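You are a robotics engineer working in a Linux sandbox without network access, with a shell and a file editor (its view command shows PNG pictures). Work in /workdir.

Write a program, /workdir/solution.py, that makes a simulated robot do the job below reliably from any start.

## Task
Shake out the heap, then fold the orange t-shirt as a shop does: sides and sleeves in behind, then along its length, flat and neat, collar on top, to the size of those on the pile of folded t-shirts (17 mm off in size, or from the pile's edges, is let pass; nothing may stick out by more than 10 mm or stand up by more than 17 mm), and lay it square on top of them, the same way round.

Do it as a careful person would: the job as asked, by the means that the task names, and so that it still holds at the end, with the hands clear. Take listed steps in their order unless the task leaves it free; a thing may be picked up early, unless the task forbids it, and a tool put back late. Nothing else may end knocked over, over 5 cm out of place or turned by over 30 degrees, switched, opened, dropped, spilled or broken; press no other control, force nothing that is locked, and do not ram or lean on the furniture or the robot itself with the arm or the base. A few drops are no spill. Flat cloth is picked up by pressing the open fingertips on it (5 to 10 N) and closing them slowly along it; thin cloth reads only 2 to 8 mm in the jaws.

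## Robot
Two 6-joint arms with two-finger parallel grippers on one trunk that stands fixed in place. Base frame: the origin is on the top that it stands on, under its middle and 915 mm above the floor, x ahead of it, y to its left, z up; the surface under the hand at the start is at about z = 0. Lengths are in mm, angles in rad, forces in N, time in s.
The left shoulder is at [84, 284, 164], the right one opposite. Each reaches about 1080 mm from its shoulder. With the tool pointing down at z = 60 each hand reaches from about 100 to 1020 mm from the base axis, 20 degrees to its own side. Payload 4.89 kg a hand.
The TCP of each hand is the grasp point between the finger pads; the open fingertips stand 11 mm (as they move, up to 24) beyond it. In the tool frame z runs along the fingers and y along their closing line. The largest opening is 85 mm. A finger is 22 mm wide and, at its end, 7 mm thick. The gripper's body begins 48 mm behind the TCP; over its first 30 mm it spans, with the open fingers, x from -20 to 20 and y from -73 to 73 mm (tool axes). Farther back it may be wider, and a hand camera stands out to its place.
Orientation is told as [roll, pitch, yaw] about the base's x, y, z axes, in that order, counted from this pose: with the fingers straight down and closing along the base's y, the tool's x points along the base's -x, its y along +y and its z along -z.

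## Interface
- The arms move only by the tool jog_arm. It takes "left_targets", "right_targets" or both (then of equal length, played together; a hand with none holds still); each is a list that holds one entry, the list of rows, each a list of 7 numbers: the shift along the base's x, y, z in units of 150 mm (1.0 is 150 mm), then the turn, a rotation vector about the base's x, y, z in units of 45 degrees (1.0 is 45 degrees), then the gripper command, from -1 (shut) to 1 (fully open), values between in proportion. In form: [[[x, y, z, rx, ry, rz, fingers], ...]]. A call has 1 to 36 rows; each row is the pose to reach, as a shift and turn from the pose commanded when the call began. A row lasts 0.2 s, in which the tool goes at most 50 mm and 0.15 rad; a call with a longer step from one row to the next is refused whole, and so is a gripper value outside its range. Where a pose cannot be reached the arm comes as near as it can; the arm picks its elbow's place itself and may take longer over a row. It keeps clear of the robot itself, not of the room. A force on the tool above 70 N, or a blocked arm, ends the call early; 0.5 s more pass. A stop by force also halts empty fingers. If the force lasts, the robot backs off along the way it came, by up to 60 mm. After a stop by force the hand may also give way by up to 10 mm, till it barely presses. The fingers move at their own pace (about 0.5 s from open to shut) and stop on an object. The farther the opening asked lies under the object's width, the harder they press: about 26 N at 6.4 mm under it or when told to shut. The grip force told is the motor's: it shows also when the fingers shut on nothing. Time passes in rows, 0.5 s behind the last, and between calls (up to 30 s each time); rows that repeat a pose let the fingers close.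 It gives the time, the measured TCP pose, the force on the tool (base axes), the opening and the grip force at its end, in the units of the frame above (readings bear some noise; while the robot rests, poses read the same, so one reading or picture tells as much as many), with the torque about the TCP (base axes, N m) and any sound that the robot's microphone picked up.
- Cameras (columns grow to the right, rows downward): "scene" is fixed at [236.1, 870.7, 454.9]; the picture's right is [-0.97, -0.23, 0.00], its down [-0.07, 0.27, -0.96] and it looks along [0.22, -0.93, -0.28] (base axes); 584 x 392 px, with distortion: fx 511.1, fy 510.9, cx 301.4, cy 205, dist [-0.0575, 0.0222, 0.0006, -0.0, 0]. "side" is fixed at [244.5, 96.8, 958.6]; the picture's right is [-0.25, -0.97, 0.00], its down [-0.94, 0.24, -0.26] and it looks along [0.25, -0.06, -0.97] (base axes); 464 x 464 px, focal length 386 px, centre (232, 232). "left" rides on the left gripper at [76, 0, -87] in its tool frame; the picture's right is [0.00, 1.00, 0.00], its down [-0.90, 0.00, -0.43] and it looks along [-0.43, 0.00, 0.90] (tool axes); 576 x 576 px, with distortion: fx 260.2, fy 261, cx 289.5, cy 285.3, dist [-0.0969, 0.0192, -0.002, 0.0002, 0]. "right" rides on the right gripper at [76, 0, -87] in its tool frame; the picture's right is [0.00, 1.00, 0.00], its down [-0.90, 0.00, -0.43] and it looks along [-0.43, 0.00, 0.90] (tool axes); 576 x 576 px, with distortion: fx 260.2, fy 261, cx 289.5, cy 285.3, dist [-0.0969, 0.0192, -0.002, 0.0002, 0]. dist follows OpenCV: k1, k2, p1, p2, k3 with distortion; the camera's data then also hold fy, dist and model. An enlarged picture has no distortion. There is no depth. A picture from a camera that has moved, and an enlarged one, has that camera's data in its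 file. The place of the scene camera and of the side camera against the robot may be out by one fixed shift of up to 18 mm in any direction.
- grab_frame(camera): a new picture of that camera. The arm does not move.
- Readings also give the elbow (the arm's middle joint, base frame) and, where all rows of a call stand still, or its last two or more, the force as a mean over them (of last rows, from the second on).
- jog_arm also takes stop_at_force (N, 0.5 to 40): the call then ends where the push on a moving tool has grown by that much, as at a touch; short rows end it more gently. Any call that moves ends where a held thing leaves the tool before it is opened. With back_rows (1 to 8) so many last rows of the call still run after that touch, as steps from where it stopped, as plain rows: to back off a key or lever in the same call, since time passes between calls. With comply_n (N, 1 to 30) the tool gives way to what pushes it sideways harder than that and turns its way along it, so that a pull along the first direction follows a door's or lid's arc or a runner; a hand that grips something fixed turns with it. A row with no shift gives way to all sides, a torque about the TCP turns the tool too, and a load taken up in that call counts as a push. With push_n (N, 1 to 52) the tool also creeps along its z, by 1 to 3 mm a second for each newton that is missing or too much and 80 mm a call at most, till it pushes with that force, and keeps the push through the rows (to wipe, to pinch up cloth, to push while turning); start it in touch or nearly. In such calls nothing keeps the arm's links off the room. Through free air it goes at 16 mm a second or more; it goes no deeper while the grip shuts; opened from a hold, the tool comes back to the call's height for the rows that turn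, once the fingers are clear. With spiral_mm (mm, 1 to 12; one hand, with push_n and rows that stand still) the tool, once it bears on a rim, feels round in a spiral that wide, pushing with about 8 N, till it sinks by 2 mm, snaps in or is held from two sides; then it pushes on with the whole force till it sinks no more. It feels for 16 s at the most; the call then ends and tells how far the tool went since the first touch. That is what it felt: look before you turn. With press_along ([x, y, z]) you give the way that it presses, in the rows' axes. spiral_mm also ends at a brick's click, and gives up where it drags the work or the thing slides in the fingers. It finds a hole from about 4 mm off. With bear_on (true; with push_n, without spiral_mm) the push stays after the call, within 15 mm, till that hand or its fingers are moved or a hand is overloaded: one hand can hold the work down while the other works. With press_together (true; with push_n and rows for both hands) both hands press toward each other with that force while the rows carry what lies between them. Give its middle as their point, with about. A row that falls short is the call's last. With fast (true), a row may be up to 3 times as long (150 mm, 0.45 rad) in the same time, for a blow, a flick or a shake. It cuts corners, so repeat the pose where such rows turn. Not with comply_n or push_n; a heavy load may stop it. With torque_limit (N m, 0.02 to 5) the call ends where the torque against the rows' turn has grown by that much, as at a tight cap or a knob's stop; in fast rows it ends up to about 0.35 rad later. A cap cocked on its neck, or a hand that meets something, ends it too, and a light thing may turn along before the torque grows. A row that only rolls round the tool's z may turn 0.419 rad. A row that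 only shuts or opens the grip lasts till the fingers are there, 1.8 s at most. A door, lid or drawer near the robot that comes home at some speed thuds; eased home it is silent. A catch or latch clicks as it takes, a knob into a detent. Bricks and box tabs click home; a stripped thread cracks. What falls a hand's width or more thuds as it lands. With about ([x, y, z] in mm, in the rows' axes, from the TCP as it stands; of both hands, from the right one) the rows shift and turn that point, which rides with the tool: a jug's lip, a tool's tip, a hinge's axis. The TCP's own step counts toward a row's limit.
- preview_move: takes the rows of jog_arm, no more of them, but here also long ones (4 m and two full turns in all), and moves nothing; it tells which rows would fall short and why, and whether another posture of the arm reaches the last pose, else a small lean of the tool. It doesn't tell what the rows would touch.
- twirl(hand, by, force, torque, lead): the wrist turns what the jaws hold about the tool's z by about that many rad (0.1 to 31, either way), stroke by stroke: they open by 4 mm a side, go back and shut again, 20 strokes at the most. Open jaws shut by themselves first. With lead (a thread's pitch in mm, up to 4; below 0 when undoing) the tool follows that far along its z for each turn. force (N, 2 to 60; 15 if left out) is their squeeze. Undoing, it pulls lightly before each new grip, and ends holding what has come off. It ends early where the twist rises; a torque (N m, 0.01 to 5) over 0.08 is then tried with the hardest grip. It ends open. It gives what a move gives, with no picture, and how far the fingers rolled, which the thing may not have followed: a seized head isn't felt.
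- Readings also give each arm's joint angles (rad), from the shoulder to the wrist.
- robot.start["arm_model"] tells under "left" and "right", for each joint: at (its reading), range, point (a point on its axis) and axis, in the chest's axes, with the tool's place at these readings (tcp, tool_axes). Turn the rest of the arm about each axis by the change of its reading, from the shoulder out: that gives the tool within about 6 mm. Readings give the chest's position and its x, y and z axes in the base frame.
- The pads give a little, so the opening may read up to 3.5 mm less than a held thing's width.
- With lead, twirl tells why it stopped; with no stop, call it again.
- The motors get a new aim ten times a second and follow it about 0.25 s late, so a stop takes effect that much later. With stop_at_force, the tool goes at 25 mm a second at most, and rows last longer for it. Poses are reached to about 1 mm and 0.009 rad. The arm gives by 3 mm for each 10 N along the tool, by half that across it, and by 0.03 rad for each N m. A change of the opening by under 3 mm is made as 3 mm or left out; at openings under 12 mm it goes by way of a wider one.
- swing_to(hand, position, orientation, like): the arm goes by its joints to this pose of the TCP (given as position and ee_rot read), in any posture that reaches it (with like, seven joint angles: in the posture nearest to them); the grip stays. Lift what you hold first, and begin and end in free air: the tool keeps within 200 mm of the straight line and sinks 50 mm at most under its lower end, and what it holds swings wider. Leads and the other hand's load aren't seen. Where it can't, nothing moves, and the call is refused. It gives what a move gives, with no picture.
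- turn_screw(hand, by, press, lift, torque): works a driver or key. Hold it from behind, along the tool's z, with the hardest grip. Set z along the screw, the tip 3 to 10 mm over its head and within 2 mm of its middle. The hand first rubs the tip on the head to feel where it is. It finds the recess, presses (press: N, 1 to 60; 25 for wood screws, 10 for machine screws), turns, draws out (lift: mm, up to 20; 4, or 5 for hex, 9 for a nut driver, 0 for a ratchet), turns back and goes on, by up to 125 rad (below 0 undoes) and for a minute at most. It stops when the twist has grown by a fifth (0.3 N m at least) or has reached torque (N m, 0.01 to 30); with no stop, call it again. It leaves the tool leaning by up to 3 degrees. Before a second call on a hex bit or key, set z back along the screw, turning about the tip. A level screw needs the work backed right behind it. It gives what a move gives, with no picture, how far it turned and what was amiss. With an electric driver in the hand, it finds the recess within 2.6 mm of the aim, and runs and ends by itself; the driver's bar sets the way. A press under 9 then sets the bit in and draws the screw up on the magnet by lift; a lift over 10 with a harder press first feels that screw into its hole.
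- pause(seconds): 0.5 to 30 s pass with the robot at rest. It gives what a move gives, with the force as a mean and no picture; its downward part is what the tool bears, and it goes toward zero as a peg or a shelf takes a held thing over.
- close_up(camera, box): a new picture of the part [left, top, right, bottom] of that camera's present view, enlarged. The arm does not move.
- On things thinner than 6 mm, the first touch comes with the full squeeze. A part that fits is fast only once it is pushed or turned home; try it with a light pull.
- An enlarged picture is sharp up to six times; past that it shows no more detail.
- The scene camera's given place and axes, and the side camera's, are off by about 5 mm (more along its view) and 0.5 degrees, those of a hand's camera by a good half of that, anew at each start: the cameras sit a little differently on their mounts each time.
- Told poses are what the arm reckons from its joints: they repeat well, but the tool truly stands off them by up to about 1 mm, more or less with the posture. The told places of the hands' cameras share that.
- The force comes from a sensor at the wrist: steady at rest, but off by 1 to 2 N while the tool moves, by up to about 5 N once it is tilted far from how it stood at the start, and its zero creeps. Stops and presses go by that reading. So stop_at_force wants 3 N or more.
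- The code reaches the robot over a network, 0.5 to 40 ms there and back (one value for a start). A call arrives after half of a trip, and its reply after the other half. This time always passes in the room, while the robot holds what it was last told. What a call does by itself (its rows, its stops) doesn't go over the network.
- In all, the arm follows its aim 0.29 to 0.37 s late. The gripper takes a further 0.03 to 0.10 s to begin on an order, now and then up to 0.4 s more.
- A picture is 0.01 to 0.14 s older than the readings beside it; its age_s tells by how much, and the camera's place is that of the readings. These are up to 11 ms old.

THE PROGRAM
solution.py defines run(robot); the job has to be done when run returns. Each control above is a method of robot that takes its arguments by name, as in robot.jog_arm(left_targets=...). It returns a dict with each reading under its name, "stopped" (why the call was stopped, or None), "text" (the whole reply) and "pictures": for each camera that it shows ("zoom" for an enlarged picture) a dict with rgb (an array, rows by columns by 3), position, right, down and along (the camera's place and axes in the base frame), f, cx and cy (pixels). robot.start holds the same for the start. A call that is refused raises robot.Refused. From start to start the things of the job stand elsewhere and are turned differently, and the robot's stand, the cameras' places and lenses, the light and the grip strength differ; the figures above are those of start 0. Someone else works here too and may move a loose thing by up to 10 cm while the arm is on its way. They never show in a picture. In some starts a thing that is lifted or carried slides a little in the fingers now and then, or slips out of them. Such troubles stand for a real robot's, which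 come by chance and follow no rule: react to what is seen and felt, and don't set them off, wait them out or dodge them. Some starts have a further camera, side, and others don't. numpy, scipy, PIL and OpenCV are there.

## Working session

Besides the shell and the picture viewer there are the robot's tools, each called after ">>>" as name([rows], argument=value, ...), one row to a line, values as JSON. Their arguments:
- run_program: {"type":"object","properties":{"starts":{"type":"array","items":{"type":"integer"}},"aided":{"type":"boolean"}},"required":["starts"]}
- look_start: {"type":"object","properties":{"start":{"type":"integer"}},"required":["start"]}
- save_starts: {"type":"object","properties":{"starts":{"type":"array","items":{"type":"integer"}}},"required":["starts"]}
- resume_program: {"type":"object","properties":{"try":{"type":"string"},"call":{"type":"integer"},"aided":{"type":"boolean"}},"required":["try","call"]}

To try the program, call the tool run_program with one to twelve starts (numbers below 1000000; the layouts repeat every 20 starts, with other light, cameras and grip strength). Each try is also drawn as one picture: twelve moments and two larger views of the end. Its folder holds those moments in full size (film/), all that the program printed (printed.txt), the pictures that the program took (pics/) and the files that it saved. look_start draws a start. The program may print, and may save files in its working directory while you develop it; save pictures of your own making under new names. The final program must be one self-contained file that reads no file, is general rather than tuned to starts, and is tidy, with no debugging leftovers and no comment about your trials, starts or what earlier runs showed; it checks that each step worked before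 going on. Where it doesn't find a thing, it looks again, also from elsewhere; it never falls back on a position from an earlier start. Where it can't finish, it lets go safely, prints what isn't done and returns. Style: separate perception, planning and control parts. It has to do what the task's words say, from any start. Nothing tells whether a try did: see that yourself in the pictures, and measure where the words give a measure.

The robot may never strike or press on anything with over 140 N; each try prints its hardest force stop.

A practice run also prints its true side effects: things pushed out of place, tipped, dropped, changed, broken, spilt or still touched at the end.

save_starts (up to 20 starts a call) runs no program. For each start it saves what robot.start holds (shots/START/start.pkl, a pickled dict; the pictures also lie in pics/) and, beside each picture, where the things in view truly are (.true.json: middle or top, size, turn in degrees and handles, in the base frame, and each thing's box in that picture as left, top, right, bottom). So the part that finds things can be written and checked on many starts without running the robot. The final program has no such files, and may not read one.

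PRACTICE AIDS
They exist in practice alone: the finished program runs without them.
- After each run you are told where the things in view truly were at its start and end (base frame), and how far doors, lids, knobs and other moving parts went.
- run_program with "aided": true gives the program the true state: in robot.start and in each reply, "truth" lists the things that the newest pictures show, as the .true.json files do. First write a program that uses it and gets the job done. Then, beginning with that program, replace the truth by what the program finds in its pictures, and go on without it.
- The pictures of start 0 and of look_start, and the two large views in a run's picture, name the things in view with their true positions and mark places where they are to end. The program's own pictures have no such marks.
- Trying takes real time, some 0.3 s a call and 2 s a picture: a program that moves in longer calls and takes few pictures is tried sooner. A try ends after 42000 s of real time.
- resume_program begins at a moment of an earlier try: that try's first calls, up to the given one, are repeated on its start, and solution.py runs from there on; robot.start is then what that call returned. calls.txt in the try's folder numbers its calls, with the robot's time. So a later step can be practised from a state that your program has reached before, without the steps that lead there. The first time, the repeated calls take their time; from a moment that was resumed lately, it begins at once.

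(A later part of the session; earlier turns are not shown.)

>>> run_program(starts=[0,2,4,7,9,15,5,10,11,16,6,13], aided=true)

```text
start 0: the program ran to its end; ended at 151 s after 124 calls; force stops 0; side effects: none; picture: runs/015_start0/film.png
truly, at the start (base frame, mm): orange t-shirt middle [358.0, 80.0, 35.0], its own corners (two of the hem, then the upper outer ends) [[402.0, 73.0, 1.0], [352.0, 53.0, 2.0], [242.0, 70.0, 1.0], [398.0, 138.0, 1.0]], the middle of its top edge [329.0, 81.0, 56.0], 18% lying open; salad spinner lid middle [578.0, 530.0, 148.0], turned to -0.0 degrees (shut 0.0, open 100.0); salad spinner crank middle [580.0, 375.0, 69.0], turned to -0.0 degrees (shut 0.0, open 360.0); nutcracker lever middle [832.0, 358.0, 245.0], turned to 85.0 degrees (shut 0.0, open 85.0); salad spinner basket middle [580.0, 530.0, 63.0], turned to 0.0 degrees (shut 0.0, open 90.0); salad spinner middle [580.0, 522.0, 70.0], turned -90.0 degrees; paper towel roll middle [792.0, 495.0, 140.0], turned -3.0 degrees; walnut middle [680.0, 289.0, 14.0], turned -80.0 degrees; sealed box of foil sheets middle [765.0, -100.0, 45.0], turned -76.0 degrees; ramekin middle [592.0, -240.0, 23.0], turned -102.0 degrees; walnut middle [697.0, 217.0, 14.0], turned -59.0 degrees; walnut middle [674.0, 141.0, 14.0], turned 8.0 degrees; nutcracker middle [825.0, 255.0, 37.0], turned -4.0 degrees; folded blue t-shirt middle [299.0, 514.0, 31.0], turned -85.0 degrees; folded green t-shirt middle [304.0, 513.0, 10.0], turned -86.0 degrees
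truly, at the end (base frame, mm): orange t-shirt middle [356.0, 509.0, 58.0], its own corners (two of the hem, then the upper outer ends) [[460.0, 613.0, 57.0], [467.0, 496.0, 54.0], [356.0, 513.0, 64.0], [231.0, 481.0, 25.0]], the middle of its top edge [443.0, 444.0, 39.0], 28% lying open; salad spinner crank middle [580.0, 375.0, 69.0], turned to 0.0 degrees (shut 0.0, open 360.0); salad spinner lid middle [578.0, 530.0, 148.0], turned to -0.0 degrees (shut 0.0, open 100.0); walnut middle [680.0, 289.0, 14.0], turned -80.0 degrees; walnut middle [674.0, 141.0, 14.0], turned 8.0 degrees; folded blue t-shirt middle [349.0, 533.0, 31.0], turned -83.0 degrees; salad spinner middle [580.0, 522.0, 70.0], turned -90.0 degrees; walnut middle [697.0, 217.0, 14.0], turned -59.0 degrees; salad spinner basket middle [580.0, 530.0, 63.0], turned to 0.0 degrees (shut 0.0, open 90.0); folded green t-shirt middle [353.0, 534.0, 10.0], turned -84.0 degrees; nutcracker lever middle [832.0, 358.0, 245.0], turned to 85.0 degrees (shut 0.0, open 85.0)
truly, parts that move: salad spinner lid turns from 0 (shut) to 100 (open) degrees: -0 at the start, -0 to -0 on the way, -0 at the end; salad spinner crank turns from 0 (shut) to 360 (open) degrees: -0 at the start, -0 to -0 on the way, 0 at the end; nutcracker lever turns from 0 (shut) to 85 (open) degrees: 85 at the start, 85 to 85 on the way, 85 at the end; salad spinner basket turns from 0 (shut) to 90 (open) degrees: 0 at the start, 0 to 0 on the way, 0 at the end; hand coffee mill crank turns from 0 (shut) to 360 (open) degrees: 0 at the start, 0 to 0 on the way, 0 at the end; hand coffee mill grounds drawer slides from 0 (shut) to 75 (open) mm: 0 at the start, 0 to 0 on the way, 0 at the end

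start 2: the program ran to its end; ended at 206 s after 142 calls; force stops 0; side effects: none; picture: runs/015_start2/film.png
truly, at the start (base frame, mm): orange t-shirt middle [354.0, 77.0, 32.0], its own corners (two of the hem, then the upper outer ends) [[350.0, 156.0, 1.0], [358.0, 84.0, 1.0], [256.0, 28.0, 1.0], [431.0, 132.0, 1.0]], the middle of its top edge [332.0, -7.0, 5.0], 21% lying open; salad spinner lid middle [578.0, 530.0, 148.0], turned to -0.0 degrees (shut 0.0, open 100.0); salad spinner crank middle [580.0, 375.0, 69.0], turned to -0.0 degrees (shut 0.0, open 360.0); salad spinner basket middle [580.0, 530.0, 63.0], turned to 0.0 degrees (shut 0.0, open 90.0); salad spinner middle [580.0, 522.0, 70.0], turned -90.0 degrees; nutcracker lever middle [825.0, 384.0, 245.0], turned to 85.0 degrees (shut 0.0, open 85.0); ramekin middle [571.0, -223.0, 23.0], turned -116.0 degrees; paper towel roll middle [810.0, 509.0, 140.0], turned -2.0 degrees; sealed box of foil sheets middle [765.0, -100.0, 45.0], turned -76.0 degrees; walnut middle [658.0, 289.0, 14.0], turned -74.0 degrees; walnut middle [694.0, 209.0, 14.0], turned -62.0 degrees; folded blue t-shirt middle [273.0, 518.0, 31.0], turned -109.0 degrees; rinsed brussels sprout middle [782.0, 624.0, 16.0], turned 5.0 degrees; hand coffee mill crank middle [465.0, 810.0, 169.0], turned to 0.0 degrees (shut 0.0, open 360.0); folded green t-shirt middle [272.0, 514.0, 10.0], turned -111.0 degrees; nutcracker middle [826.0, 281.0, 37.0], turned 1.0 degrees
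truly, at the end (base frame, mm): orange t-shirt middle [392.0, 432.0, 44.0], its own corners (two of the hem, then the upper outer ends) [[467.0, 520.0, 23.0], [435.0, 447.0, 86.0], [369.0, 378.0, 46.0], [434.0, 372.0, 25.0]], the middle of its top edge [354.0, 296.0, 2.0], 33% lying open; salad spinner crank middle [580.0, 375.0, 69.0], turned to -0.0 degrees (shut 0.0, open 360.0); salad spinner lid middle [578.0, 530.0, 148.0], turned to -0.0 degrees (shut 0.0, open 100.0); folded blue t-shirt middle [351.0, 486.0, 31.0], turned -84.0 degrees; walnut middle [658.0, 289.0, 14.0], turned -74.0 degrees; folded green t-shirt middle [355.0, 485.0, 10.0], turned -85.0 degrees; salad spinner middle [580.0, 522.0, 70.0], turned -90.0 degrees; walnut middle [694.0, 209.0, 14.0], turned -62.0 degrees; salad spinner basket middle [580.0, 530.0, 63.0], turned to 0.0 degrees (shut 0.0, open 90.0); walnut middle [706.0, 120.0, 14.0], turned -1.0 degrees; nutcracker lever middle [825.0, 384.0, 245.0], turned to 85.0 degrees (shut 0.0, open 85.0)
truly, parts that move: salad spinner lid turns from 0 (shut) to 100 (open) degrees: -0 at the start, -0 to -0 on the way, -0 at the end; salad spinner crank turns from 0 (shut) to 360 (open) degrees: -0 at the start, -0 to -0 on the way, -0 at the end; salad spinner basket turns from 0 (shut) to 90 (open) degrees: 0 at the start, 0 to 0 on the way, 0 at the end; nutcracker lever turns from 0 (shut) to 85 (open) degrees: 85 at the start, 85 to 85 on the way, 85 at the end; hand coffee mill crank turns from 0 (shut) to 360 (open) degrees: 0 at the start, 0 to 0 on the way, 0 at the end; hand coffee mill grounds drawer slides from 0 (shut) to 75 (open) mm: 0 at the start, 0 to 0 on the way, 0 at the end

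start 4: the program ran to its end; ended at 185 s after 98 calls; force stops 1, the hardest at 93 N; side effects: child tee is still touched; picture: runs/015_start4/film.png
truly, at the start (base frame, mm): orange t-shirt middle [332.0, 80.0, 35.0], its own corners (two of the hem, then the upper outer ends) [[288.0, 87.0, 1.0], [338.0, 107.0, 2.0], [448.0, 89.0, 1.0], [292.0, 22.0, 1.0]], the middle of its top edge [362.0, 79.0, 56.0], 18% lying open; salad spinner lid middle [578.0, 530.0, 148.0], turned to -0.0 degrees (shut 0.0, open 100.0); salad spinner crank middle [580.0, 375.0, 69.0], turned to -0.0 degrees (shut 0.0, open 360.0); salad spinner basket middle [580.0, 530.0, 63.0], turned to 0.0 degrees (shut 0.0, open 90.0); salad spinner middle [580.0, 522.0, 70.0], turned -90.0 degrees; nutcracker lever middle [827.0, 362.0, 245.0], turned to 85.0 degrees (shut 0.0, open 85.0); walnut middle [665.0, 292.0, 14.0], turned -57.0 degrees; sealed box of foil sheets middle [765.0, -100.0, 45.0], turned -76.0 degrees; paper towel roll middle [809.0, 497.0, 140.0], turned -1.0 degrees; ramekin middle [540.0, -270.0, 23.0], turned -103.0 degrees; walnut middle [687.0, 141.0, 14.0], turned 1.0 degrees; walnut middle [686.0, 211.0, 14.0], turned -31.0 degrees; folded blue t-shirt middle [284.0, 533.0, 31.0], turned -103.0 degrees; folded green t-shirt middle [284.0, 525.0, 10.0], turned -105.0 degrees; nutcracker middle [826.0, 259.0, 37.0], turned -1.0 degrees
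truly, at the end (base frame, mm): orange t-shirt middle [347.0, 108.0, 8.0], its own corners (two of the hem, then the upper outer ends) [[583.0, 232.0, 2.0], [520.0, -65.0, 14.0], [209.0, -111.0, 12.0], [278.0, 256.0, 1.0]], the middle of its top edge [204.0, 127.0, 44.0], 83% lying open; folded green t-shirt middle [284.0, 525.0, 10.0], turned -105.0 degrees; folded blue t-shirt middle [284.0, 533.0, 31.0], turned -103.0 degrees; salad spinner crank middle [580.0, 375.0, 69.0], turned to -0.0 degrees (shut 0.0, open 360.0); walnut middle [665.0, 292.0, 14.0], turned -57.0 degrees; walnut middle [686.0, 211.0, 14.0], turned -31.0 degrees; ramekin middle [540.0, -270.0, 23.0], turned -103.0 degrees; salad spinner middle [580.0, 522.0, 70.0], turned -90.0 degrees; walnut middle [687.0, 141.0, 14.0], turned 1.0 degrees; salad spinner basket middle [580.0, 530.0, 63.0], turned to 0.0 degrees (shut 0.0, open 90.0); salad spinner lid middle [578.0, 530.0, 148.0], turned to -0.0 degrees (shut 0.0, open 100.0)
truly, parts that move: salad spinner lid turns from 0 (shut) to 100 (open) degrees: -0 at the start, -0 to -0 on the way, -0 at the end; salad spinner crank turns from 0 (shut) to 360 (open) degrees: -0 at the start, -0 to -0 on the way, -0 at the end; salad spinner basket turns from 0 (shut) to 90 (open) degrees: 0 at the start, 0 to 0 on the way, 0 at the end; nutcracker lever turns from 0 (shut) to 85 (open) degrees: 85 at the start, 85 to 85 on the way, 85 at the end; hand coffee mill crank turns from 0 (shut) to 360 (open) degrees: 0 at the start, 0 to 0 on the way, 0 at the end; hand coffee mill grounds drawer slides from 0 (shut) to 75 (open) mm: 0 at the start, 0 to 0 on the way, 0 at the end
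Not done: stopped in row 12 (left hand): the force on the tool passed its limit at 93 N (the readings are from after the stop); the commanded pose is now the measured one

start 7: the program ran to its end; ended at 122 s after 69 calls; force stops 1, the hardest at 80 N; side effects: child tee is still touched; picture: runs/015_start7/film.png
truly, at the start (base frame, mm): orange t-shirt middle [336.0, 83.0, 32.0], its own corners (two of the hem, then the upper outer ends) [[340.0, 4.0, 1.0], [332.0, 76.0, 1.0], [434.0, 132.0, 1.0], [259.0, 28.0, 1.0]], the middle of its top edge [358.0, 167.0, 5.0], 21% lying open; salad spinner lid middle [578.0, 530.0, 148.0], turned to -0.0 degrees (shut 0.0, open 100.0); salad spinner crank middle [580.0, 375.0, 69.0], turned to -0.0 degrees (shut 0.0, open 360.0); salad spinner basket middle [580.0, 530.0, 63.0], turned to 0.0 degrees (shut 0.0, open 90.0); salad spinner middle [580.0, 522.0, 70.0], turned -90.0 degrees; nutcracker lever middle [824.0, 374.0, 245.0], turned to 85.0 degrees (shut 0.0, open 85.0); paper towel roll middle [790.0, 501.0, 140.0], turned -1.0 degrees; sealed box of foil sheets middle [765.0, -100.0, 45.0], turned -76.0 degrees; ramekin middle [582.0, -240.0, 23.0], turned -79.0 degrees; folded blue t-shirt middle [305.0, 506.0, 31.0], turned -86.0 degrees; walnut middle [707.0, 128.0, 14.0], turned -10.0 degrees; hand coffee mill crank middle [465.0, 810.0, 169.0], turned to 0.0 degrees (shut 0.0, open 360.0); walnut middle [659.0, 272.0, 14.0], turned -75.0 degrees; folded green t-shirt middle [309.0, 504.0, 10.0], turned -87.0 degrees; walnut middle [687.0, 206.0, 14.0], turned -50.0 degrees
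truly, at the end (base frame, mm): orange t-shirt middle [345.0, -52.0, 8.0], its own corners (two of the hem, then the upper outer ends) [[495.0, 130.0, 22.0], [593.0, -139.0, 6.0], [264.0, -224.0, 1.0], [228.0, 165.0, 7.0]], the middle of its top edge [204.0, -76.0, 30.0], 81% lying open; ramekin middle [582.0, -240.0, 23.0], turned -79.0 degrees; folded green t-shirt middle [309.0, 504.0, 10.0], turned -87.0 degrees; folded blue t-shirt middle [305.0, 506.0, 31.0], turned -86.0 degrees; salad spinner crank middle [580.0, 375.0, 69.0], turned to -0.0 degrees (shut 0.0, open 360.0)
truly, parts that move: salad spinner lid turns from 0 (shut) to 100 (open) degrees: -0 at the start, -0 to -0 on the way, -0 at the end; salad spinner crank turns from 0 (shut) to 360 (open) degrees: -0 at the start, -0 to -0 on the way, -0 at the end; salad spinner basket turns from 0 (shut) to 90 (open) degrees: 0 at the start, 0 to 0 on the way, 0 at the end; nutcracker lever turns from 0 (shut) to 85 (open) degrees: 85 at the start, 85 to 85 on the way, 85 at the end; hand coffee mill crank turns from 0 (shut) to 360 (open) degrees: 0 at the start, 0 to 0 on the way, 0 at the end; hand coffee mill grounds drawer slides from 0 (shut) to 75 (open) mm: 0 at the start, 0 to 0 on the way, 0 at the end
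Not done: stopped in row 13 (left hand): the force on the tool passed its limit at 80 N (the readings are from after the stop); the commanded pose is now the measured one

start 9: the program ran to its end; ended at 66 s after 40 calls; force stops 1, the hardest at 91 N; side effects: child tee is still touched; picture: runs/015_start9/film.png
truly, at the start (base frame, mm): orange t-shirt middle [358.0, 80.0, 35.0], its own corners (two of the hem, then the upper outer ends) [[402.0, 73.0, 1.0], [352.0, 53.0, 2.0], [242.0, 71.0, 1.0], [398.0, 138.0, 1.0]], the middle of its top edge [329.0, 81.0, 56.0], 18% lying open; nutcracker lever middle [816.0, 350.0, 245.0], turned to 85.0 degrees (shut 0.0, open 85.0); salad spinner crank middle [580.0, 375.0, 69.0], turned to -0.0 degrees (shut 0.0, open 360.0); salad spinner lid middle [578.0, 530.0, 148.0], turned to -0.0 degrees (shut 0.0, open 100.0); paper towel roll middle [805.0, 501.0, 140.0], turned -10.0 degrees; salad spinner middle [580.0, 522.0, 70.0], turned -90.0 degrees; salad spinner basket middle [580.0, 530.0, 63.0], turned to 0.0 degrees (shut 0.0, open 90.0); walnut middle [684.0, 279.0, 14.0], turned -67.0 degrees; walnut middle [687.0, 206.0, 14.0], turned -50.0 degrees; nutcracker middle [815.0, 247.0, 37.0], turned -1.0 degrees; walnut middle [673.0, 136.0, 14.0], turned -9.0 degrees; ramekin middle [582.0, -243.0, 23.0], turned -65.0 degrees; sealed box of foil sheets middle [765.0, -100.0, 45.0], turned -76.0 degrees; folded blue t-shirt middle [291.0, 510.0, 31.0], turned -96.0 degrees; folded green t-shirt middle [292.0, 500.0, 10.0], turned -97.0 degrees
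truly, at the end (base frame, mm): orange t-shirt middle [348.0, -22.0, 8.0], its own corners (two of the hem, then the upper outer ends) [[510.0, 150.0, 19.0], [581.0, -132.0, 2.0], [273.0, -250.0, 1.0], [261.0, 178.0, 1.0]], the middle of its top edge [207.0, -36.0, 40.0], 81% lying open; ramekin middle [582.0, -243.0, 23.0], turned -65.0 degrees; folded green t-shirt middle [292.0, 500.0, 10.0], turned -97.0 degrees; folded blue t-shirt middle [291.0, 510.0, 31.0], turned -96.0 degrees; walnut middle [673.0, 136.0, 14.0], turned -9.0 degrees; salad spinner crank middle [580.0, 375.0, 69.0], turned to -0.0 degrees (shut 0.0, open 360.0); walnut middle [687.0, 206.0, 14.0], turned -50.0 degrees
truly, parts that move: nutcracker lever turns from 0 (shut) to 85 (open) degrees: 85 at the start, 85 to 85 on the way, 85 at the end; salad spinner crank turns from 0 (shut) to 360 (open) degrees: -0 at the start, -0 to -0 on the way, -0 at the end; salad spinner lid turns from 0 (shut) to 100 (open) degrees: -0 at the start, -0 to -0 on the way, -0 at the end; salad spinner basket turns from 0 (shut) to 90 (open) degrees: 0 at the start, 0 to 0 on the way, 0 at the end; hand coffee mill crank turns from 0 (shut) to 360 (open) degrees: 0 at the start, 0 to 0 on the way, 0 at the end; hand coffee mill grounds drawer slides from 0 (shut) to 75 (open) mm: 0 at the start, 0 to 0 on the way, 0 at the end
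Not done: stopped in row 13 (left hand): the force on the tool passed its limit at 91 N (the readings are from after the stop); the commanded pose is now the measured one

start 15: the program ran to its end; ended at 67 s after 40 calls; force stops 1, the hardest at 95 N; side effects: child tee is still touched; picture: runs/015_start15/film.png
truly, at the start (base frame, mm): orange t-shirt middle [354.0, 77.0, 32.0], its own corners (two of the hem, then the upper outer ends) [[350.0, 156.0, 1.0], [358.0, 84.0, 1.0], [256.0, 28.0, 1.0], [431.0, 132.0, 1.0]], the middle of its top edge [332.0, -7.0, 5.0], 21% lying open; salad spinner lid middle [578.0, 530.0, 148.0], turned to -0.0 degrees (shut 0.0, open 100.0); salad spinner crank middle [580.0, 375.0, 69.0], turned to -0.0 degrees (shut 0.0, open 360.0); nutcracker lever middle [834.0, 361.0, 245.0], turned to 85.0 degrees (shut 0.0, open 85.0); ramekin middle [584.0, -208.0, 23.0], turned -97.0 degrees; salad spinner basket middle [580.0, 530.0, 63.0], turned to 0.0 degrees (shut 0.0, open 90.0); salad spinner middle [580.0, 522.0, 70.0], turned -90.0 degrees; sealed box of foil sheets middle [765.0, -100.0, 45.0], turned -76.0 degrees; walnut middle [664.0, 280.0, 14.0], turned -88.0 degrees; walnut middle [670.0, 212.0, 14.0], turned -55.0 degrees; paper towel roll middle [846.0, 499.0, 140.0], turned 1.0 degrees; folded blue t-shirt middle [305.0, 526.0, 31.0], turned -92.0 degrees; folded green t-shirt middle [306.0, 520.0, 10.0], turned -93.0 degrees; walnut middle [674.0, 145.0, 14.0], turned -11.0 degrees
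truly, at the end (base frame, mm): orange t-shirt middle [351.0, 99.0, 7.0], its own corners (two of the hem, then the upper outer ends) [[579.0, 225.0, 4.0], [531.0, -72.0, 14.0], [252.0, -122.0, 8.0], [271.0, 333.0, 13.0]], the middle of its top edge [192.0, 109.0, 13.0], 87% lying open; folded green t-shirt middle [306.0, 520.0, 10.0], turned -93.0 degrees; folded blue t-shirt middle [305.0, 526.0, 31.0], turned -92.0 degrees; salad spinner crank middle [580.0, 375.0, 69.0], turned to -0.0 degrees (shut 0.0, open 360.0); walnut middle [670.0, 212.0, 14.0], turned -55.0 degrees; walnut middle [664.0, 280.0, 14.0], turned -88.0 degrees; ramekin middle [584.0, -208.0, 23.0], turned -97.0 degrees; walnut middle [674.0, 145.0, 14.0], turned -11.0 degrees; salad spinner middle [580.0, 522.0, 70.0], turned -90.0 degrees; salad spinner basket middle [580.0, 530.0, 63.0], turned to 0.0 degrees (shut 0.0, open 90.0)
truly, parts that move: salad spinner lid turns from 0 (shut) to 100 (open) degrees: -0 at the start, -0 to -0 on the way, -0 at the end; salad spinner crank turns from 0 (shut) to 360 (open) degrees: -0 at the start, -0 to -0 on the way, -0 at the end; nutcracker lever turns from 0 (shut) to 85 (open) degrees: 85 at the start, 85 to 85 on the way, 85 at the end; salad spinner basket turns from 0 (shut) to 90 (open) degrees: 0 at the start, 0 to 0 on the way, 0 at the end; hand coffee mill crank turns from 0 (shut) to 360 (open) degrees: 0 at the start, 0 to 0 on the way, 0 at the end; hand coffee mill grounds drawer slides from 0 (shut) to 75 (open) mm: 0 at the start, 0 to 0 on the way, 0 at the end
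Not done: stopped in row 11 (right hand): the force on the tool passed its limit at 95 N (the readings are from after the stop); the commanded pose is now the measured one

start 5: the program ran to its end; ended at 181 s after 133 calls; force stops 0; side effects: none; picture: runs/015_start5/film.png
truly, at the start (base frame, mm): orange t-shirt middle [332.0, 80.0, 35.0], its own corners (two of the hem, then the upper outer ends) [[288.0, 87.0, 1.0], [338.0, 107.0, 2.0], [448.0, 89.0, 1.0], [292.0, 22.0, 1.0]], the middle of its top edge [362.0, 79.0, 56.0], 18% lying open; salad spinner crank middle [580.0, 375.0, 69.0], turned to -0.0 degrees (shut 0.0, open 360.0); salad spinner lid middle [578.0, 530.0, 148.0], turned to -0.0 degrees (shut 0.0, open 100.0); salad spinner middle [580.0, 522.0, 70.0], turned -90.0 degrees; salad spinner basket middle [580.0, 530.0, 63.0], turned to 0.0 degrees (shut 0.0, open 90.0); nutcracker lever middle [835.0, 382.0, 245.0], turned to 85.0 degrees (shut 0.0, open 85.0); sealed box of foil sheets middle [765.0, -100.0, 45.0], turned -76.0 degrees; ramekin middle [554.0, -256.0, 23.0], turned -72.0 degrees; walnut middle [662.0, 122.0, 14.0], turned -21.0 degrees; walnut middle [704.0, 273.0, 14.0], turned -111.0 degrees; walnut middle [687.0, 206.0, 14.0], turned -50.0 degrees; folded blue t-shirt middle [300.0, 500.0, 31.0], turned -100.0 degrees; paper towel roll middle [819.0, 512.0, 140.0], turned 2.0 degrees; folded green t-shirt middle [300.0, 489.0, 10.0], turned -101.0 degrees
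truly, at the end (base frame, mm): orange t-shirt middle [405.0, 495.0, 58.0], its own corners (two of the hem, then the upper outer ends) [[468.0, 506.0, 58.0], [478.0, 441.0, 14.0], [412.0, 448.0, 51.0], [429.0, 551.0, 72.0]], the middle of its top edge [469.0, 477.0, 37.0], 20% lying open; salad spinner crank middle [580.0, 375.0, 69.0], turned to 0.0 degrees (shut 0.0, open 360.0); salad spinner lid middle [578.0, 530.0, 148.0], turned to -0.0 degrees (shut 0.0, open 100.0); folded blue t-shirt middle [340.0, 492.0, 31.0], turned -112.0 degrees; folded green t-shirt middle [338.0, 489.0, 10.0], turned -113.0 degrees; walnut middle [687.0, 206.0, 14.0], turned -50.0 degrees; walnut middle [662.0, 122.0, 14.0], turned -21.0 degrees; salad spinner middle [580.0, 523.0, 70.0], turned -90.0 degrees; salad spinner basket middle [580.0, 530.0, 63.0], turned to 0.0 degrees (shut 0.0, open 90.0); walnut middle [704.0, 273.0, 14.0], turned -111.0 degrees; nutcracker lever middle [835.0, 382.0, 245.0], turned to 85.0 degrees (shut 0.0, open 85.0)
truly, parts that move: salad spinner crank turns from 0 (shut) to 360 (open) degrees: -0 at the start, -0 to -0 on the way, 0 at the end; salad spinner lid turns from 0 (shut) to 100 (open) degrees: -0 at the start, -0 to -0 on the way, -0 at the end; salad spinner basket turns from 0 (shut) to 90 (open) degrees: 0 at the start, 0 to 0 on the way, 0 at the end; nutcracker lever turns from 0 (shut) to 85 (open) degrees: 85 at the start, 85 to 85 on the way, 85 at the end; hand coffee mill crank turns from 0 (shut) to 360 (open) degrees: 0 at the start, 0 to 0 on the way, 0 at the end; hand coffee mill grounds drawer slides from 0 (shut) to 75 (open) mm: 0 at the start, 0 to 0 on the way, 0 at the end

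start 10: the program ran to its end; ended at 154 s after 124 calls; force stops 0; side effects: none; picture: runs/015_start10/film.png
truly, at the start (base frame, mm): orange t-shirt middle [336.0, 83.0, 32.0], its own corners (two of the hem, then the upper outer ends) [[340.0, 4.0, 1.0], [332.0, 76.0, 1.0], [434.0, 132.0, 1.0], [259.0, 28.0, 1.0]], the middle of its top edge [358.0, 167.0, 5.0], 21% lying open; salad spinner lid middle [578.0, 530.0, 148.0], turned to -0.0 degrees (shut 0.0, open 100.0); salad spinner crank middle [580.0, 375.0, 69.0], turned to -0.0 degrees (shut 0.0, open 360.0); salad spinner basket middle [580.0, 530.0, 63.0], turned to 0.0 degrees (shut 0.0, open 90.0); salad spinner middle [580.0, 522.0, 70.0], turned -90.0 degrees; nutcracker lever middle [829.0, 372.0, 245.0], turned to 85.0 degrees (shut 0.0, open 85.0); ramekin middle [586.0, -217.0, 23.0], turned -89.0 degrees; paper towel roll middle [817.0, 499.0, 140.0], turned -1.0 degrees; sealed box of foil sheets middle [765.0, -100.0, 45.0], turned -76.0 degrees; folded blue t-shirt middle [304.0, 499.0, 31.0], turned -86.0 degrees; walnut middle [697.0, 273.0, 14.0], turned -78.0 degrees; folded green t-shirt middle [309.0, 497.0, 10.0], turned -87.0 degrees; walnut middle [687.0, 206.0, 14.0], turned -50.0 degrees
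truly, at the end (base frame, mm): orange t-shirt middle [353.0, 490.0, 60.0], its own corners (two of the hem, then the upper outer ends) [[424.0, 564.0, 63.0], [466.0, 515.0, 58.0], [339.0, 551.0, 52.0], [354.0, 525.0, 57.0]], the middle of its top edge [455.0, 488.0, 68.0], 25% lying open; salad spinner crank middle [580.0, 375.0, 69.0], turned to -0.0 degrees (shut 0.0, open 360.0); salad spinner lid middle [578.0, 530.0, 148.0], turned to -0.0 degrees (shut 0.0, open 100.0); folded blue t-shirt middle [349.0, 501.0, 31.0], turned -68.0 degrees; folded green t-shirt middle [352.0, 496.0, 10.0], turned -70.0 degrees; walnut middle [687.0, 206.0, 14.0], turned -50.0 degrees; salad spinner middle [580.0, 523.0, 70.0], turned -90.0 degrees; walnut middle [697.0, 273.0, 14.0], turned -78.0 degrees; salad spinner basket middle [580.0, 530.0, 63.0], turned to 0.0 degrees (shut 0.0, open 90.0); walnut middle [706.0, 148.0, 14.0], turned -8.0 degrees; nutcracker lever middle [829.0, 372.0, 245.0], turned to 85.0 degrees (shut 0.0, open 85.0)
truly, parts that move: salad spinner lid turns from 0 (shut) to 100 (open) degrees: -0 at the start, -0 to -0 on the way, -0 at the end; salad spinner crank turns from 0 (shut) to 360 (open) degrees: -0 at the start, -0 to -0 on the way, -0 at the end; salad spinner basket turns from 0 (shut) to 90 (open) degrees: 0 at the start, 0 to 0 on the way, 0 at the end; nutcracker lever turns from 0 (shut) to 85 (open) degrees: 85 at the start, 85 to 85 on the way, 85 at the end; hand coffee mill crank turns from 0 (shut) to 360 (open) degrees: 0 at the start, 0 to 0 on the way, 0 at the end; hand coffee mill grounds drawer slides from 0 (shut) to 75 (open) mm: 0 at the start, 0 to 0 on the way, 0 at the end

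start 11: the program ran to its end; ended at 64 s after 40 calls; force stops 1, the hardest at 89 N; side effects: child tee is still touched; picture: runs/015_start11/film.png
truly, at the start (base frame, mm): orange t-shirt middle [358.0, 80.0, 35.0], its own corners (two of the hem, then the upper outer ends) [[402.0, 73.0, 1.0], [352.0, 53.0, 2.0], [242.0, 71.0, 1.0], [398.0, 138.0, 1.0]], the middle of its top edge [329.0, 81.0, 56.0], 18% lying open; salad spinner lid middle [578.0, 530.0, 148.0], turned to -0.0 degrees (shut 0.0, open 100.0); salad spinner crank middle [580.0, 375.0, 69.0], turned to -0.0 degrees (shut 0.0, open 360.0); ramekin middle [569.0, -214.0, 23.0], turned -85.0 degrees; salad spinner basket middle [580.0, 530.0, 63.0], turned to 0.0 degrees (shut 0.0, open 90.0); salad spinner middle [580.0, 522.0, 70.0], turned -90.0 degrees; nutcracker lever middle [819.0, 367.0, 245.0], turned to 85.0 degrees (shut 0.0, open 85.0); sealed box of foil sheets middle [765.0, -100.0, 45.0], turned -76.0 degrees; walnut middle [698.0, 286.0, 14.0], turned -73.0 degrees; paper towel roll middle [832.0, 502.0, 140.0], turned -1.0 degrees; walnut middle [666.0, 214.0, 14.0], turned -40.0 degrees; folded blue t-shirt middle [283.0, 502.0, 31.0], turned -100.0 degrees; folded green t-shirt middle [284.0, 491.0, 10.0], turned -101.0 degrees; walnut middle [663.0, 153.0, 14.0], turned -6.0 degrees; nutcracker middle [817.0, 264.0, 37.0], turned -1.0 degrees
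truly, at the end (base frame, mm): orange t-shirt middle [347.0, 102.0, 7.0], its own corners (two of the hem, then the upper outer ends) [[581.0, 226.0, 3.0], [522.0, -74.0, 10.0], [224.0, -122.0, 4.0], [270.0, 285.0, 1.0]], the middle of its top edge [196.0, 122.0, 29.0], 85% lying open; folded green t-shirt middle [284.0, 491.0, 10.0], turned -101.0 degrees; folded blue t-shirt middle [284.0, 502.0, 31.0], turned -100.0 degrees; salad spinner crank middle [580.0, 375.0, 69.0], turned to -0.0 degrees (shut 0.0, open 360.0); walnut middle [666.0, 214.0, 14.0], turned -40.0 degrees; walnut middle [663.0, 153.0, 14.0], turned -6.0 degrees; ramekin middle [569.0, -214.0, 23.0], turned -85.0 degrees; salad spinner middle [580.0, 522.0, 70.0], turned -90.0 degrees; walnut middle [698.0, 286.0, 14.0], turned -73.0 degrees; salad spinner basket middle [580.0, 530.0, 63.0], turned to 0.0 degrees (shut 0.0, open 90.0); salad spinner lid middle [578.0, 530.0, 148.0], turned to -0.0 degrees (shut 0.0, open 100.0)
truly, parts that move: salad spinner lid turns from 0 (shut) to 100 (open) degrees: -0 at the start, -0 to -0 on the way, -0 at the end; salad spinner crank turns from 0 (shut) to 360 (open) degrees: -0 at the start, -0 to -0 on the way, -0 at the end; salad spinner basket turns from 0 (shut) to 90 (open) degrees: 0 at the start, 0 to 0 on the way, 0 at the end; nutcracker lever turns from 0 (shut) to 85 (open) degrees: 85 at the start, 85 to 85 on the way, 85 at the end; hand coffee mill crank turns from 0 (shut) to 360 (open) degrees: 0 at the start, 0 to 0 on the way, 0 at the end; hand coffee mill grounds drawer slides from 0 (shut) to 75 (open) mm: 0 at the start, 0 to 0 on the way, 0 at the end
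Not done: stopped in row 12 (right hand): the force on the tool passed its limit at 89 N (the readings are from after the stop); the commanded pose is now the measured one

start 16: the program ran to its end; ended at 85 s after 49 calls; force stops 1, the hardest at 92 N; side effects: child tee is still touched; picture: runs/015_start16/film.png
truly, at the start (base frame, mm): orange t-shirt middle [354.0, 77.0, 32.0], its own corners (two of the hem, then the upper outer ends) [[350.0, 156.0, 1.0], [358.0, 84.0, 1.0], [256.0, 28.0, 1.0], [431.0, 132.0, 1.0]], the middle of its top edge [332.0, -7.0, 5.0], 21% lying open; salad spinner crank middle [580.0, 375.0, 69.0], turned to -0.0 degrees (shut 0.0, open 360.0); salad spinner lid middle [578.0, 530.0, 148.0], turned to -0.0 degrees (shut 0.0, open 100.0); walnut middle [664.0, 290.0, 14.0], turned -97.0 degrees; nutcracker lever middle [821.0, 363.0, 245.0], turned to 85.0 degrees (shut 0.0, open 85.0); salad spinner middle [580.0, 522.0, 70.0], turned -90.0 degrees; salad spinner basket middle [580.0, 530.0, 63.0], turned to 0.0 degrees (shut 0.0, open 90.0); walnut middle [678.0, 212.0, 14.0], turned -16.0 degrees; walnut middle [691.0, 154.0, 14.0], turned -8.0 degrees; paper towel roll middle [808.0, 501.0, 140.0], turned 2.0 degrees; sealed box of foil sheets middle [765.0, -100.0, 45.0], turned -76.0 degrees; ramekin middle [575.0, -257.0, 23.0], turned -84.0 degrees; nutcracker middle [822.0, 260.0, 37.0], turned 0.0 degrees; folded blue t-shirt middle [275.0, 532.0, 31.0], turned -67.0 degrees; folded green t-shirt middle [278.0, 527.0, 10.0], turned -69.0 degrees
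truly, at the end (base frame, mm): orange t-shirt middle [347.0, 119.0, 8.0], its own corners (two of the hem, then the upper outer ends) [[569.0, 226.0, 10.0], [522.0, -71.0, 10.0], [228.0, -90.0, 3.0], [280.0, 352.0, 11.0]], the middle of its top edge [213.0, 136.0, 51.0], 83% lying open; folded green t-shirt middle [278.0, 527.0, 10.0], turned -69.0 degrees; folded blue t-shirt middle [275.0, 532.0, 31.0], turned -67.0 degrees; salad spinner crank middle [580.0, 375.0, 69.0], turned to -0.0 degrees (shut 0.0, open 360.0); walnut middle [664.0, 290.0, 14.0], turned -97.0 degrees; walnut middle [678.0, 212.0, 14.0], turned -16.0 degrees; salad spinner middle [580.0, 522.0, 70.0], turned -90.0 degrees; salad spinner basket middle [580.0, 530.0, 63.0], turned to 0.0 degrees (shut 0.0, open 90.0); ramekin middle [575.0, -257.0, 23.0], turned -84.0 degrees; walnut middle [691.0, 154.0, 14.0], turned -8.0 degrees; salad spinner lid middle [578.0, 530.0, 148.0], turned to -0.0 degrees (shut 0.0, open 100.0)
truly, parts that move: salad spinner crank turns from 0 (shut) to 360 (open) degrees: -0 at the start, -0 to -0 on the way, -0 at the end; salad spinner lid turns from 0 (shut) to 100 (open) degrees: -0 at the start, -0 to -0 on the way, -0 at the end; nutcracker lever turns from 0 (shut) to 85 (open) degrees: 85 at the start, 85 to 85 on the way, 85 at the end; salad spinner basket turns from 0 (shut) to 90 (open) degrees: 0 at the start, 0 to 0 on the way, 0 at the end; hand coffee mill crank turns from 0 (shut) to 360 (open) degrees: 0 at the start, 0 to 0 on the way, 0 at the end; hand coffee mill grounds drawer slides from 0 (shut) to 75 (open) mm: 0 at the start, 0 to 0 on the way, 0 at the end
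Not done: stopped in row 13 (left hand): the force on the tool passed its limit at 92 N (the readings are from after the stop); the commanded pose is now the measured one

start 6: the program ran to its end; ended at 166 s after 106 calls; force stops 0; side effects: none; picture: runs/015_start6/film.png
truly, at the start (base frame, mm): orange t-shirt middle [332.0, 80.0, 35.0], its own corners (two of the hem, then the upper outer ends) [[288.0, 87.0, 1.0], [338.0, 107.0, 2.0], [448.0, 89.0, 1.0], [292.0, 22.0, 1.0]], the middle of its top edge [362.0, 79.0, 56.0], 18% lying open; ramekin middle [559.0, -247.0, 23.0], turned -75.0 degrees; sealed box of foil sheets middle [765.0, -100.0, 45.0], turned -76.0 degrees; salad spinner crank middle [580.0, 375.0, 69.0], turned to -0.0 degrees (shut 0.0, open 360.0); salad spinner lid middle [578.0, 530.0, 148.0], turned to -0.0 degrees (shut 0.0, open 100.0); salad spinner basket middle [580.0, 530.0, 63.0], turned to 0.0 degrees (shut 0.0, open 90.0); salad spinner middle [580.0, 522.0, 70.0], turned -90.0 degrees; nutcracker lever middle [838.0, 363.0, 245.0], turned to 85.0 degrees (shut 0.0, open 85.0); walnut middle [677.0, 279.0, 14.0], turned -73.0 degrees; folded blue t-shirt middle [270.0, 503.0, 31.0], turned -89.0 degrees; walnut middle [687.0, 206.0, 14.0], turned -50.0 degrees; walnut middle [658.0, 144.0, 14.0], turned -5.0 degrees; folded green t-shirt middle [272.0, 498.0, 10.0], turned -91.0 degrees
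truly, at the end (base frame, mm): orange t-shirt middle [311.0, 28.0, 7.0], its own corners (two of the hem, then the upper outer ends) [[481.0, -124.0, 3.0], [197.0, -194.0, 2.0], [394.0, 17.0, 1.0], [433.0, 218.0, 9.0]], the middle of its top edge [239.0, 210.0, 2.0], 63% lying open
truly, parts that move: salad spinner crank turns from 0 (shut) to 360 (open) degrees: -0 at the start, -0 to -0 on the way, -0 at the end; salad spinner lid turns from 0 (shut) to 100 (open) degrees: -0 at the start, -0 to -0 on the way, -0 at the end; salad spinner basket turns from 0 (shut) to 90 (open) degrees: 0 at the start, 0 to 0 on the way, 0 at the end; nutcracker lever turns from 0 (shut) to 85 (open) degrees: 85 at the start, 85 to 85 on the way, 85 at the end; hand coffee mill crank turns from 0 (shut) to 360 (open) degrees: 0 at the start, 0 to 0 on the way, 0 at the end; hand coffee mill grounds drawer slides from 0 (shut) to 75 (open) mm: 0 at the start, 0 to 0 on the way, 0 at the end
Not done: the shirt does not lie flat

start 13: the program ran to its end; ended at 123 s after 67 calls; force stops 1, the hardest at 89 N; side effects: child tee is still touched; picture: runs/015_start13/film.png
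truly, at the start (base frame, mm): orange t-shirt middle [336.0, 83.0, 32.0], its own corners (two of the hem, then the upper outer ends) [[340.0, 4.0, 1.0], [332.0, 76.0, 1.0], [434.0, 132.0, 1.0], [259.0, 28.0, 1.0]], the middle of its top edge [358.0, 167.0, 5.0], 21% lying open; salad spinner lid middle [578.0, 530.0, 148.0], turned to -0.0 degrees (shut 0.0, open 100.0); salad spinner crank middle [580.0, 375.0, 69.0], turned to -0.0 degrees (shut 0.0, open 360.0); salad spinner basket middle [580.0, 530.0, 63.0], turned to 0.0 degrees (shut 0.0, open 90.0); salad spinner middle [580.0, 522.0, 70.0], turned -90.0 degrees; nutcracker lever middle [810.0, 358.0, 245.0], turned to 85.0 degrees (shut 0.0, open 85.0); paper towel roll middle [800.0, 485.0, 140.0], turned -2.0 degrees; ramekin middle [552.0, -221.0, 23.0], turned -81.0 degrees; sealed box of foil sheets middle [765.0, -100.0, 45.0], turned -76.0 degrees; walnut middle [684.0, 271.0, 14.0], turned -82.0 degrees; walnut middle [675.0, 124.0, 14.0], turned -18.0 degrees; walnut middle [687.0, 206.0, 14.0], turned -50.0 degrees; folded blue t-shirt middle [296.0, 527.0, 31.0], turned -106.0 degrees; hand coffee mill crank middle [465.0, 810.0, 169.0], turned to 0.0 degrees (shut 0.0, open 360.0); folded green t-shirt middle [295.0, 521.0, 10.0], turned -108.0 degrees; nutcracker middle [814.0, 255.0, 37.0], turned 2.0 degrees
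truly, at the end (base frame, mm): orange t-shirt middle [348.0, 109.0, 7.0], its own corners (two of the hem, then the upper outer ends) [[577.0, 225.0, 11.0], [532.0, -73.0, 12.0], [192.0, -108.0, 4.0], [300.0, 363.0, 4.0]], the middle of its top edge [197.0, 132.0, 34.0], 88% lying open; folded green t-shirt middle [295.0, 521.0, 10.0], turned -108.0 degrees; folded blue t-shirt middle [296.0, 527.0, 31.0], turned -106.0 degrees; salad spinner crank middle [580.0, 375.0, 69.0], turned to -0.0 degrees (shut 0.0, open 360.0); ramekin middle [552.0, -221.0, 23.0], turned -81.0 degrees; salad spinner middle [580.0, 522.0, 70.0], turned -90.0 degrees; walnut middle [684.0, 271.0, 14.0], turned -82.0 degrees; salad spinner basket middle [580.0, 530.0, 63.0], turned to 0.0 degrees (shut 0.0, open 90.0); walnut middle [687.0, 206.0, 14.0], turned -50.0 degrees; walnut middle [675.0, 124.0, 14.0], turned -18.0 degrees; salad spinner lid middle [578.0, 530.0, 148.0], turned to -0.0 degrees (shut 0.0, open 100.0)
truly, parts that move: salad spinner lid turns from 0 (shut) to 100 (open) degrees: -0 at the start, -0 to -0 on the way, -0 at the end; salad spinner crank turns from 0 (shut) to 360 (open) degrees: -0 at the start, -0 to -0 on the way, -0 at the end; salad spinner basket turns from 0 (shut) to 90 (open) degrees: 0 at the start, 0 to 0 on the way, 0 at the end; nutcracker lever turns from 0 (shut) to 85 (open) degrees: 85 at the start, 85 to 85 on the way, 85 at the end; hand coffee mill crank turns from 0 (shut) to 360 (open) degrees: 0 at the start, 0 to 0 on the way, 0 at the end; hand coffee mill grounds drawer slides from 0 (shut) to 75 (open) mm: 0 at the start, 0 to 0 on the way, 0 at the end
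Not done: stopped in row 13 (left hand): the force on the tool passed its limit at 89 N (the readings are from after the stop); the commanded pose is now the measured one
```

```bash
cd /workdir && for s in 0 2 4 7 9 15 5 10 11 16 6 13; do echo "== $s: $(head -1 runs/015_start$s/log.txt | cut -c1-100)"; grep -E '^  v|SETBACK|stroke|refuses|no plan' runs/015_start$s/log.txt | cut -c1-120 | sed 's/^ *v[0-9]* s[0-9]* //' | tr '\n' '|' | cut -c1-900; echo; done
```

```text
== 0: splay 0.0 inset 21.0 bite 35.0 sleeves False bulge 0.5 smooth 13.0 rest 12.0
v1  Dangle|v2  h320 -1 [-1  0]|v3 m930 b124 s89 f0 h416 4 [1 0]|v4 m1272 b14 s52 f0 side 1 91 Fold|v5  side -1 80 Fold|v6 strip 180 x 443 ->231 Fold|v7 packet 188 x 222|    stroke 35 [[277.2, 582.9, 77.3, 0.1, 0.0, 0.0, 10.0], [396.0, 595.1, 75.4, 0.1, 0.4, 0.0, 10.0]]|    stroke 20 [[290.9, 449.2, 77.3, 0.1, 0.0, 0.0, 10.0], [414.3, 461.9, 76.8, 0.1, 0.2, 0.0, 10.0]]|v8 166 x 252 off 51 -9 5|

== 2: splay 0.45 inset 13.0 bite 32.0 sleeves False bulge 0.5 smooth 17.0 rest 12.0
v1  Dangle|v2  h320 -2 [-1  0]|v3 m624 b189 s77 f0 h380 -57 [0 1]|v4 m630 b32 s87 f1 h380 3 [0 1]|v5 m846 b20 s47 f1 h416 -84 [1 0]|v6 m1152 b13 s28 f0 side 1 91 Fold|v7  side -1 101 Fold|v8 strip 199 x 442 ->226 Fold|v9 packet 207 x 219|    stroke 36 [[287.4, 582.5, 82.2, -0.3, 0.0, -0.0, 10.0], [399.1, 544.2, 80.3, -0.3, 0.4, -0.1, 10.0]]|    stroke 40 [[250.9, 454.0, 81.1, -0.3, -0.3, 0.1, 10.0], [360.2, 416.6, 81.7, -0.3, 0.2, -0.1, 10.0]]|v10 276 x 182 off 138 -28 5|

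== 4: splay 0.0 inset 14.0 bite 35.0 sleeves True bulge 0.5 smooth 15.0 rest 12.0
v1  Dangle|v2  h320 11 [-1  0]|v3 m360 b163 s163 f0 Dangle|v4  h320 -1 [-1  0]|v5 m660 b169 s100 f0 h394 130 [0 1]|v6 m522 b45 s95 f1 Dangle|v7  h320 3 [-1  0]|v8 m780 b191 s90 f0 h389 39 [0 1]|v9 m924 b22 s47 f0 h416 94 [1 0]|v10 m1176 b22 s51 f0 h416 3 [1 0]|v11 m1248 b10 s67 f0 sleeves|    stroke 16 [[250.6, 121.3, 22.8, -1.6, 0.0, 0.0, 40.0], [298.0, 309.6, 22.8, -1.6, 0.0, 0.0, 40.0]]|SETBACK stopped in row 12 (left hand): the force on the tool passed its limit at 93 N (the readings are from after the s|

== 7: splay 0.45 inset 16.0 bite 40.0 sleeves True bulge 0.5 smooth 13.0 rest 16.0
v1  Dangle|v2  h320 2 [-1  0]|v3 m876 b132 s95 f0 h416 -1 [1 0]|v4 m1272 b4 s45 f1 h416 76 [0 1]|v5 m1176 b10 s56 f1 h416 107 [1 0]|v6 m888 b30 s84 f0 h416 3 [1 0]|v7 m1068 b16 s76 f0 sleeves|    no plan|    stroke 46 [[253.5, -40.3, 22.8, 1.6, 0.0, 0.0, 40.0], [308.5, -226.6, 22.8, 1.6, 0.0, 0.0, 40.0]]|SETBACK stopped in row 13 (left hand): the force on the tool passed its limit at 80 N (the readings are from after the s|

== 9: splay 0.0 inset 21.0 bite 35.0 sleeves True bulge 0.8 smooth 17.0 rest 16.0
v1  Dangle|v2  h320 8 [-1  0]|v3 m936 b115 s74 f0 h416 6 [1 0]|v4 m1260 b9 s59 f0 sleeves|    no plan|    stroke 46 [[245.4, -10.1, 22.8, 1.6, 0.0, 0.0, 40.0], [281.4, -200.9, 22.8, 1.6, 0.0, 0.0, 40.0]]|SETBACK stopped in row 13 (left hand): the force on the tool passed its limit at 91 N (the readings are from after the s|

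== 15: splay 0.45 inset 13.0 bite 32.0 sleeves True bulge 0.8 smooth 15.0 rest 16.0
v1  Dangle|v2  h320 -3 [-1  0]|v3 m846 b139 s101 f0 h416 -0 [1 0]|v4 m1266 b8 s21 f0 sleeves|    stroke 17 [[253.2, 108.9, 22.8, -1.6, 0.0, 0.0, 40.0], [293.6, 298.8, 22.8, -1.6, 0.0, 0.0, 40.0]]|SETBACK stopped in row 11 (right hand): the force on the tool passed its limit at 95 N (the readings are from after the |

== 5: splay 0.0 inset 14.0 bite 35.0 sleeves False bulge 0.8 smooth 13.0 rest 12.0
v1  Dangle|v2  h320 -4 [-1  0]|v3 m1008 b34 s34 f0 h416 -4 [1 0]|v4 m1008 b26 s51 f0 h416 3 [1 0]|v5 m1248 b7 s63 f0 side 1 92 Fold|v6  side -1 89 Fold|v7 strip 189 x 436 ->230 Fold|v8 packet 194 x 224|    stroke 17 [[301.6, 569.3, 77.2, -0.2, 0.0, -0.0, 10.0], [418.6, 549.5, 75.3, -0.2, 0.4, -0.1, 10.0]]|    stroke 27 [[279.2, 437.5, 77.2, -0.2, 0.0, -0.0, 10.0], [400.8, 416.9, 76.7, -0.2, 0.2, -0.0, 10.0]]|v9 188 x 170 off 108 14 -2|

== 10: splay 0.45 inset 16.0 bite 40.0 sleeves False bulge 0.8 smooth 17.0 rest 12.0
v1  Dangle|v2  h320 9 [-1  0]|v3 m786 b163 s133 f0 h416 -2 [1 0]|v4 m1140 b15 s42 f0 side 1 90 Fold|v5  side -1 85 Fold|v6 strip 182 x 438 ->228 Fold|v7 packet 187 x 219|    stroke 29 [[287.6, 565.7, 83.0, 0.1, 0.0, 0.0, 10.0], [405.9, 576.1, 81.1, 0.1, 0.4, 0.0, 10.0]]|    stroke 25 [[299.3, 433.7, 83.0, 0.1, 0.0, 0.0, 10.0], [417.5, 444.1, 81.1, 0.1, 0.4, 0.0, 10.0]]|v8 193 x 202 off 56 3 12|

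== 11: splay 0.0 inset 21.0 bite 35.0 sleeves True bulge 0.65 smooth 15.0 rest 12.0
v1  Dangle|v2  h320 13 [-1  0]|v3 m906 b127 s98 f0 h416 1 [1 0]|v4 m1386 b5 s56 f0 sleeves|    stroke 13 [[248.2, 115.7, 22.8, -1.6, 0.0, 0.0, 40.0], [292.1, 304.9, 22.8, -1.6, 0.0, 0.0, 40.0]]|SETBACK stopped in row 12 (right hand): the force on the tool passed its limit at 89 N (the readings are from after the |

== 16: splay 0.45 inset 13.0 bite 32.0 sleeves True bulge 0.65 smooth 13.0 rest 16.0
v1  Dangle|v2  h320 -2 [-1  0]|v3 m708 b197 s68 f0 h380 -56 [0 1]|v4 m978 b16 s82 f1 h416 -81 [1 0]|v5 m996 b14 s42 f0 sleeves|    stroke 12 [[246.3, 105.9, 22.8, -1.6, 0.0, 0.0, 40.0], [286.4, 295.9, 22.8, -1.6, 0.0, 0.0, 40.0]]|SETBACK stopped in row 13 (left hand): the force on the tool passed its limit at 92 N (the readings are from after the s|

== 6: splay 0.0 inset 14.0 bite 35.0 sleeves True bulge 0.65 smooth 17.0 rest 16.0
v1  Dangle|v2  h320 0 [-1  0]|v3 m504 b195 s63 f0 Dangle|v4  h320 -1 [-1  0]|v5 m288 b250 s278 f0 Dangle|v6  h320 -5 [-1  0]|v7 m690 b181 s96 f0 h389 -51 [0 1]|v8 m510 b53 s109 f0 Dangle|v9  h320 20 [-1  0]|v10 m636 b153 s159 f0 h416 -40 [0 1]|SETBACK the fingers do not hold the cloth|v11 m606 b137 s160 f0 h416 -35 [0 1]|SETBACK the fingers do not hold the cloth|    preview refuses|    preview refuses|    preview refuses|    preview refuses|    preview refuses|    preview refuses|    preview refuses|    preview refuses|    preview refuses|    preview refuses|    no plan|SETBACK the arms cannot reach the shirt|SETBACK the shirt does not lie flat|

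== 13: splay 0.45 inset 16.0 bite 40.0 sleeves True bulge 0.65 smooth 15.0 rest 16.0
v1  Dangle|v2  h320 3 [-1  0]|v3 m822 b144 s108 f0 h416 -5 [1 0]|v4 m1446 b4 s56 f1 h416 72 [0 1]|v5 m1398 b7 s58 f1 h416 106 [1 0]|v6 m1056 b19 s32 f0 h416 1 [1 0]|v7 m1176 b20 s53 f0 sleeves|    stroke 14 [[247.1, 118.5, 22.8, -1.6, 0.0, 0.0, 40.0], [294.2, 306.9, 22.8, -1.6, 0.0, 0.0, 40.0]]|SETBACK stopped in row 13 (left hand): the force on the tool passed its limit at 89 N (the readings are from after the s|
```

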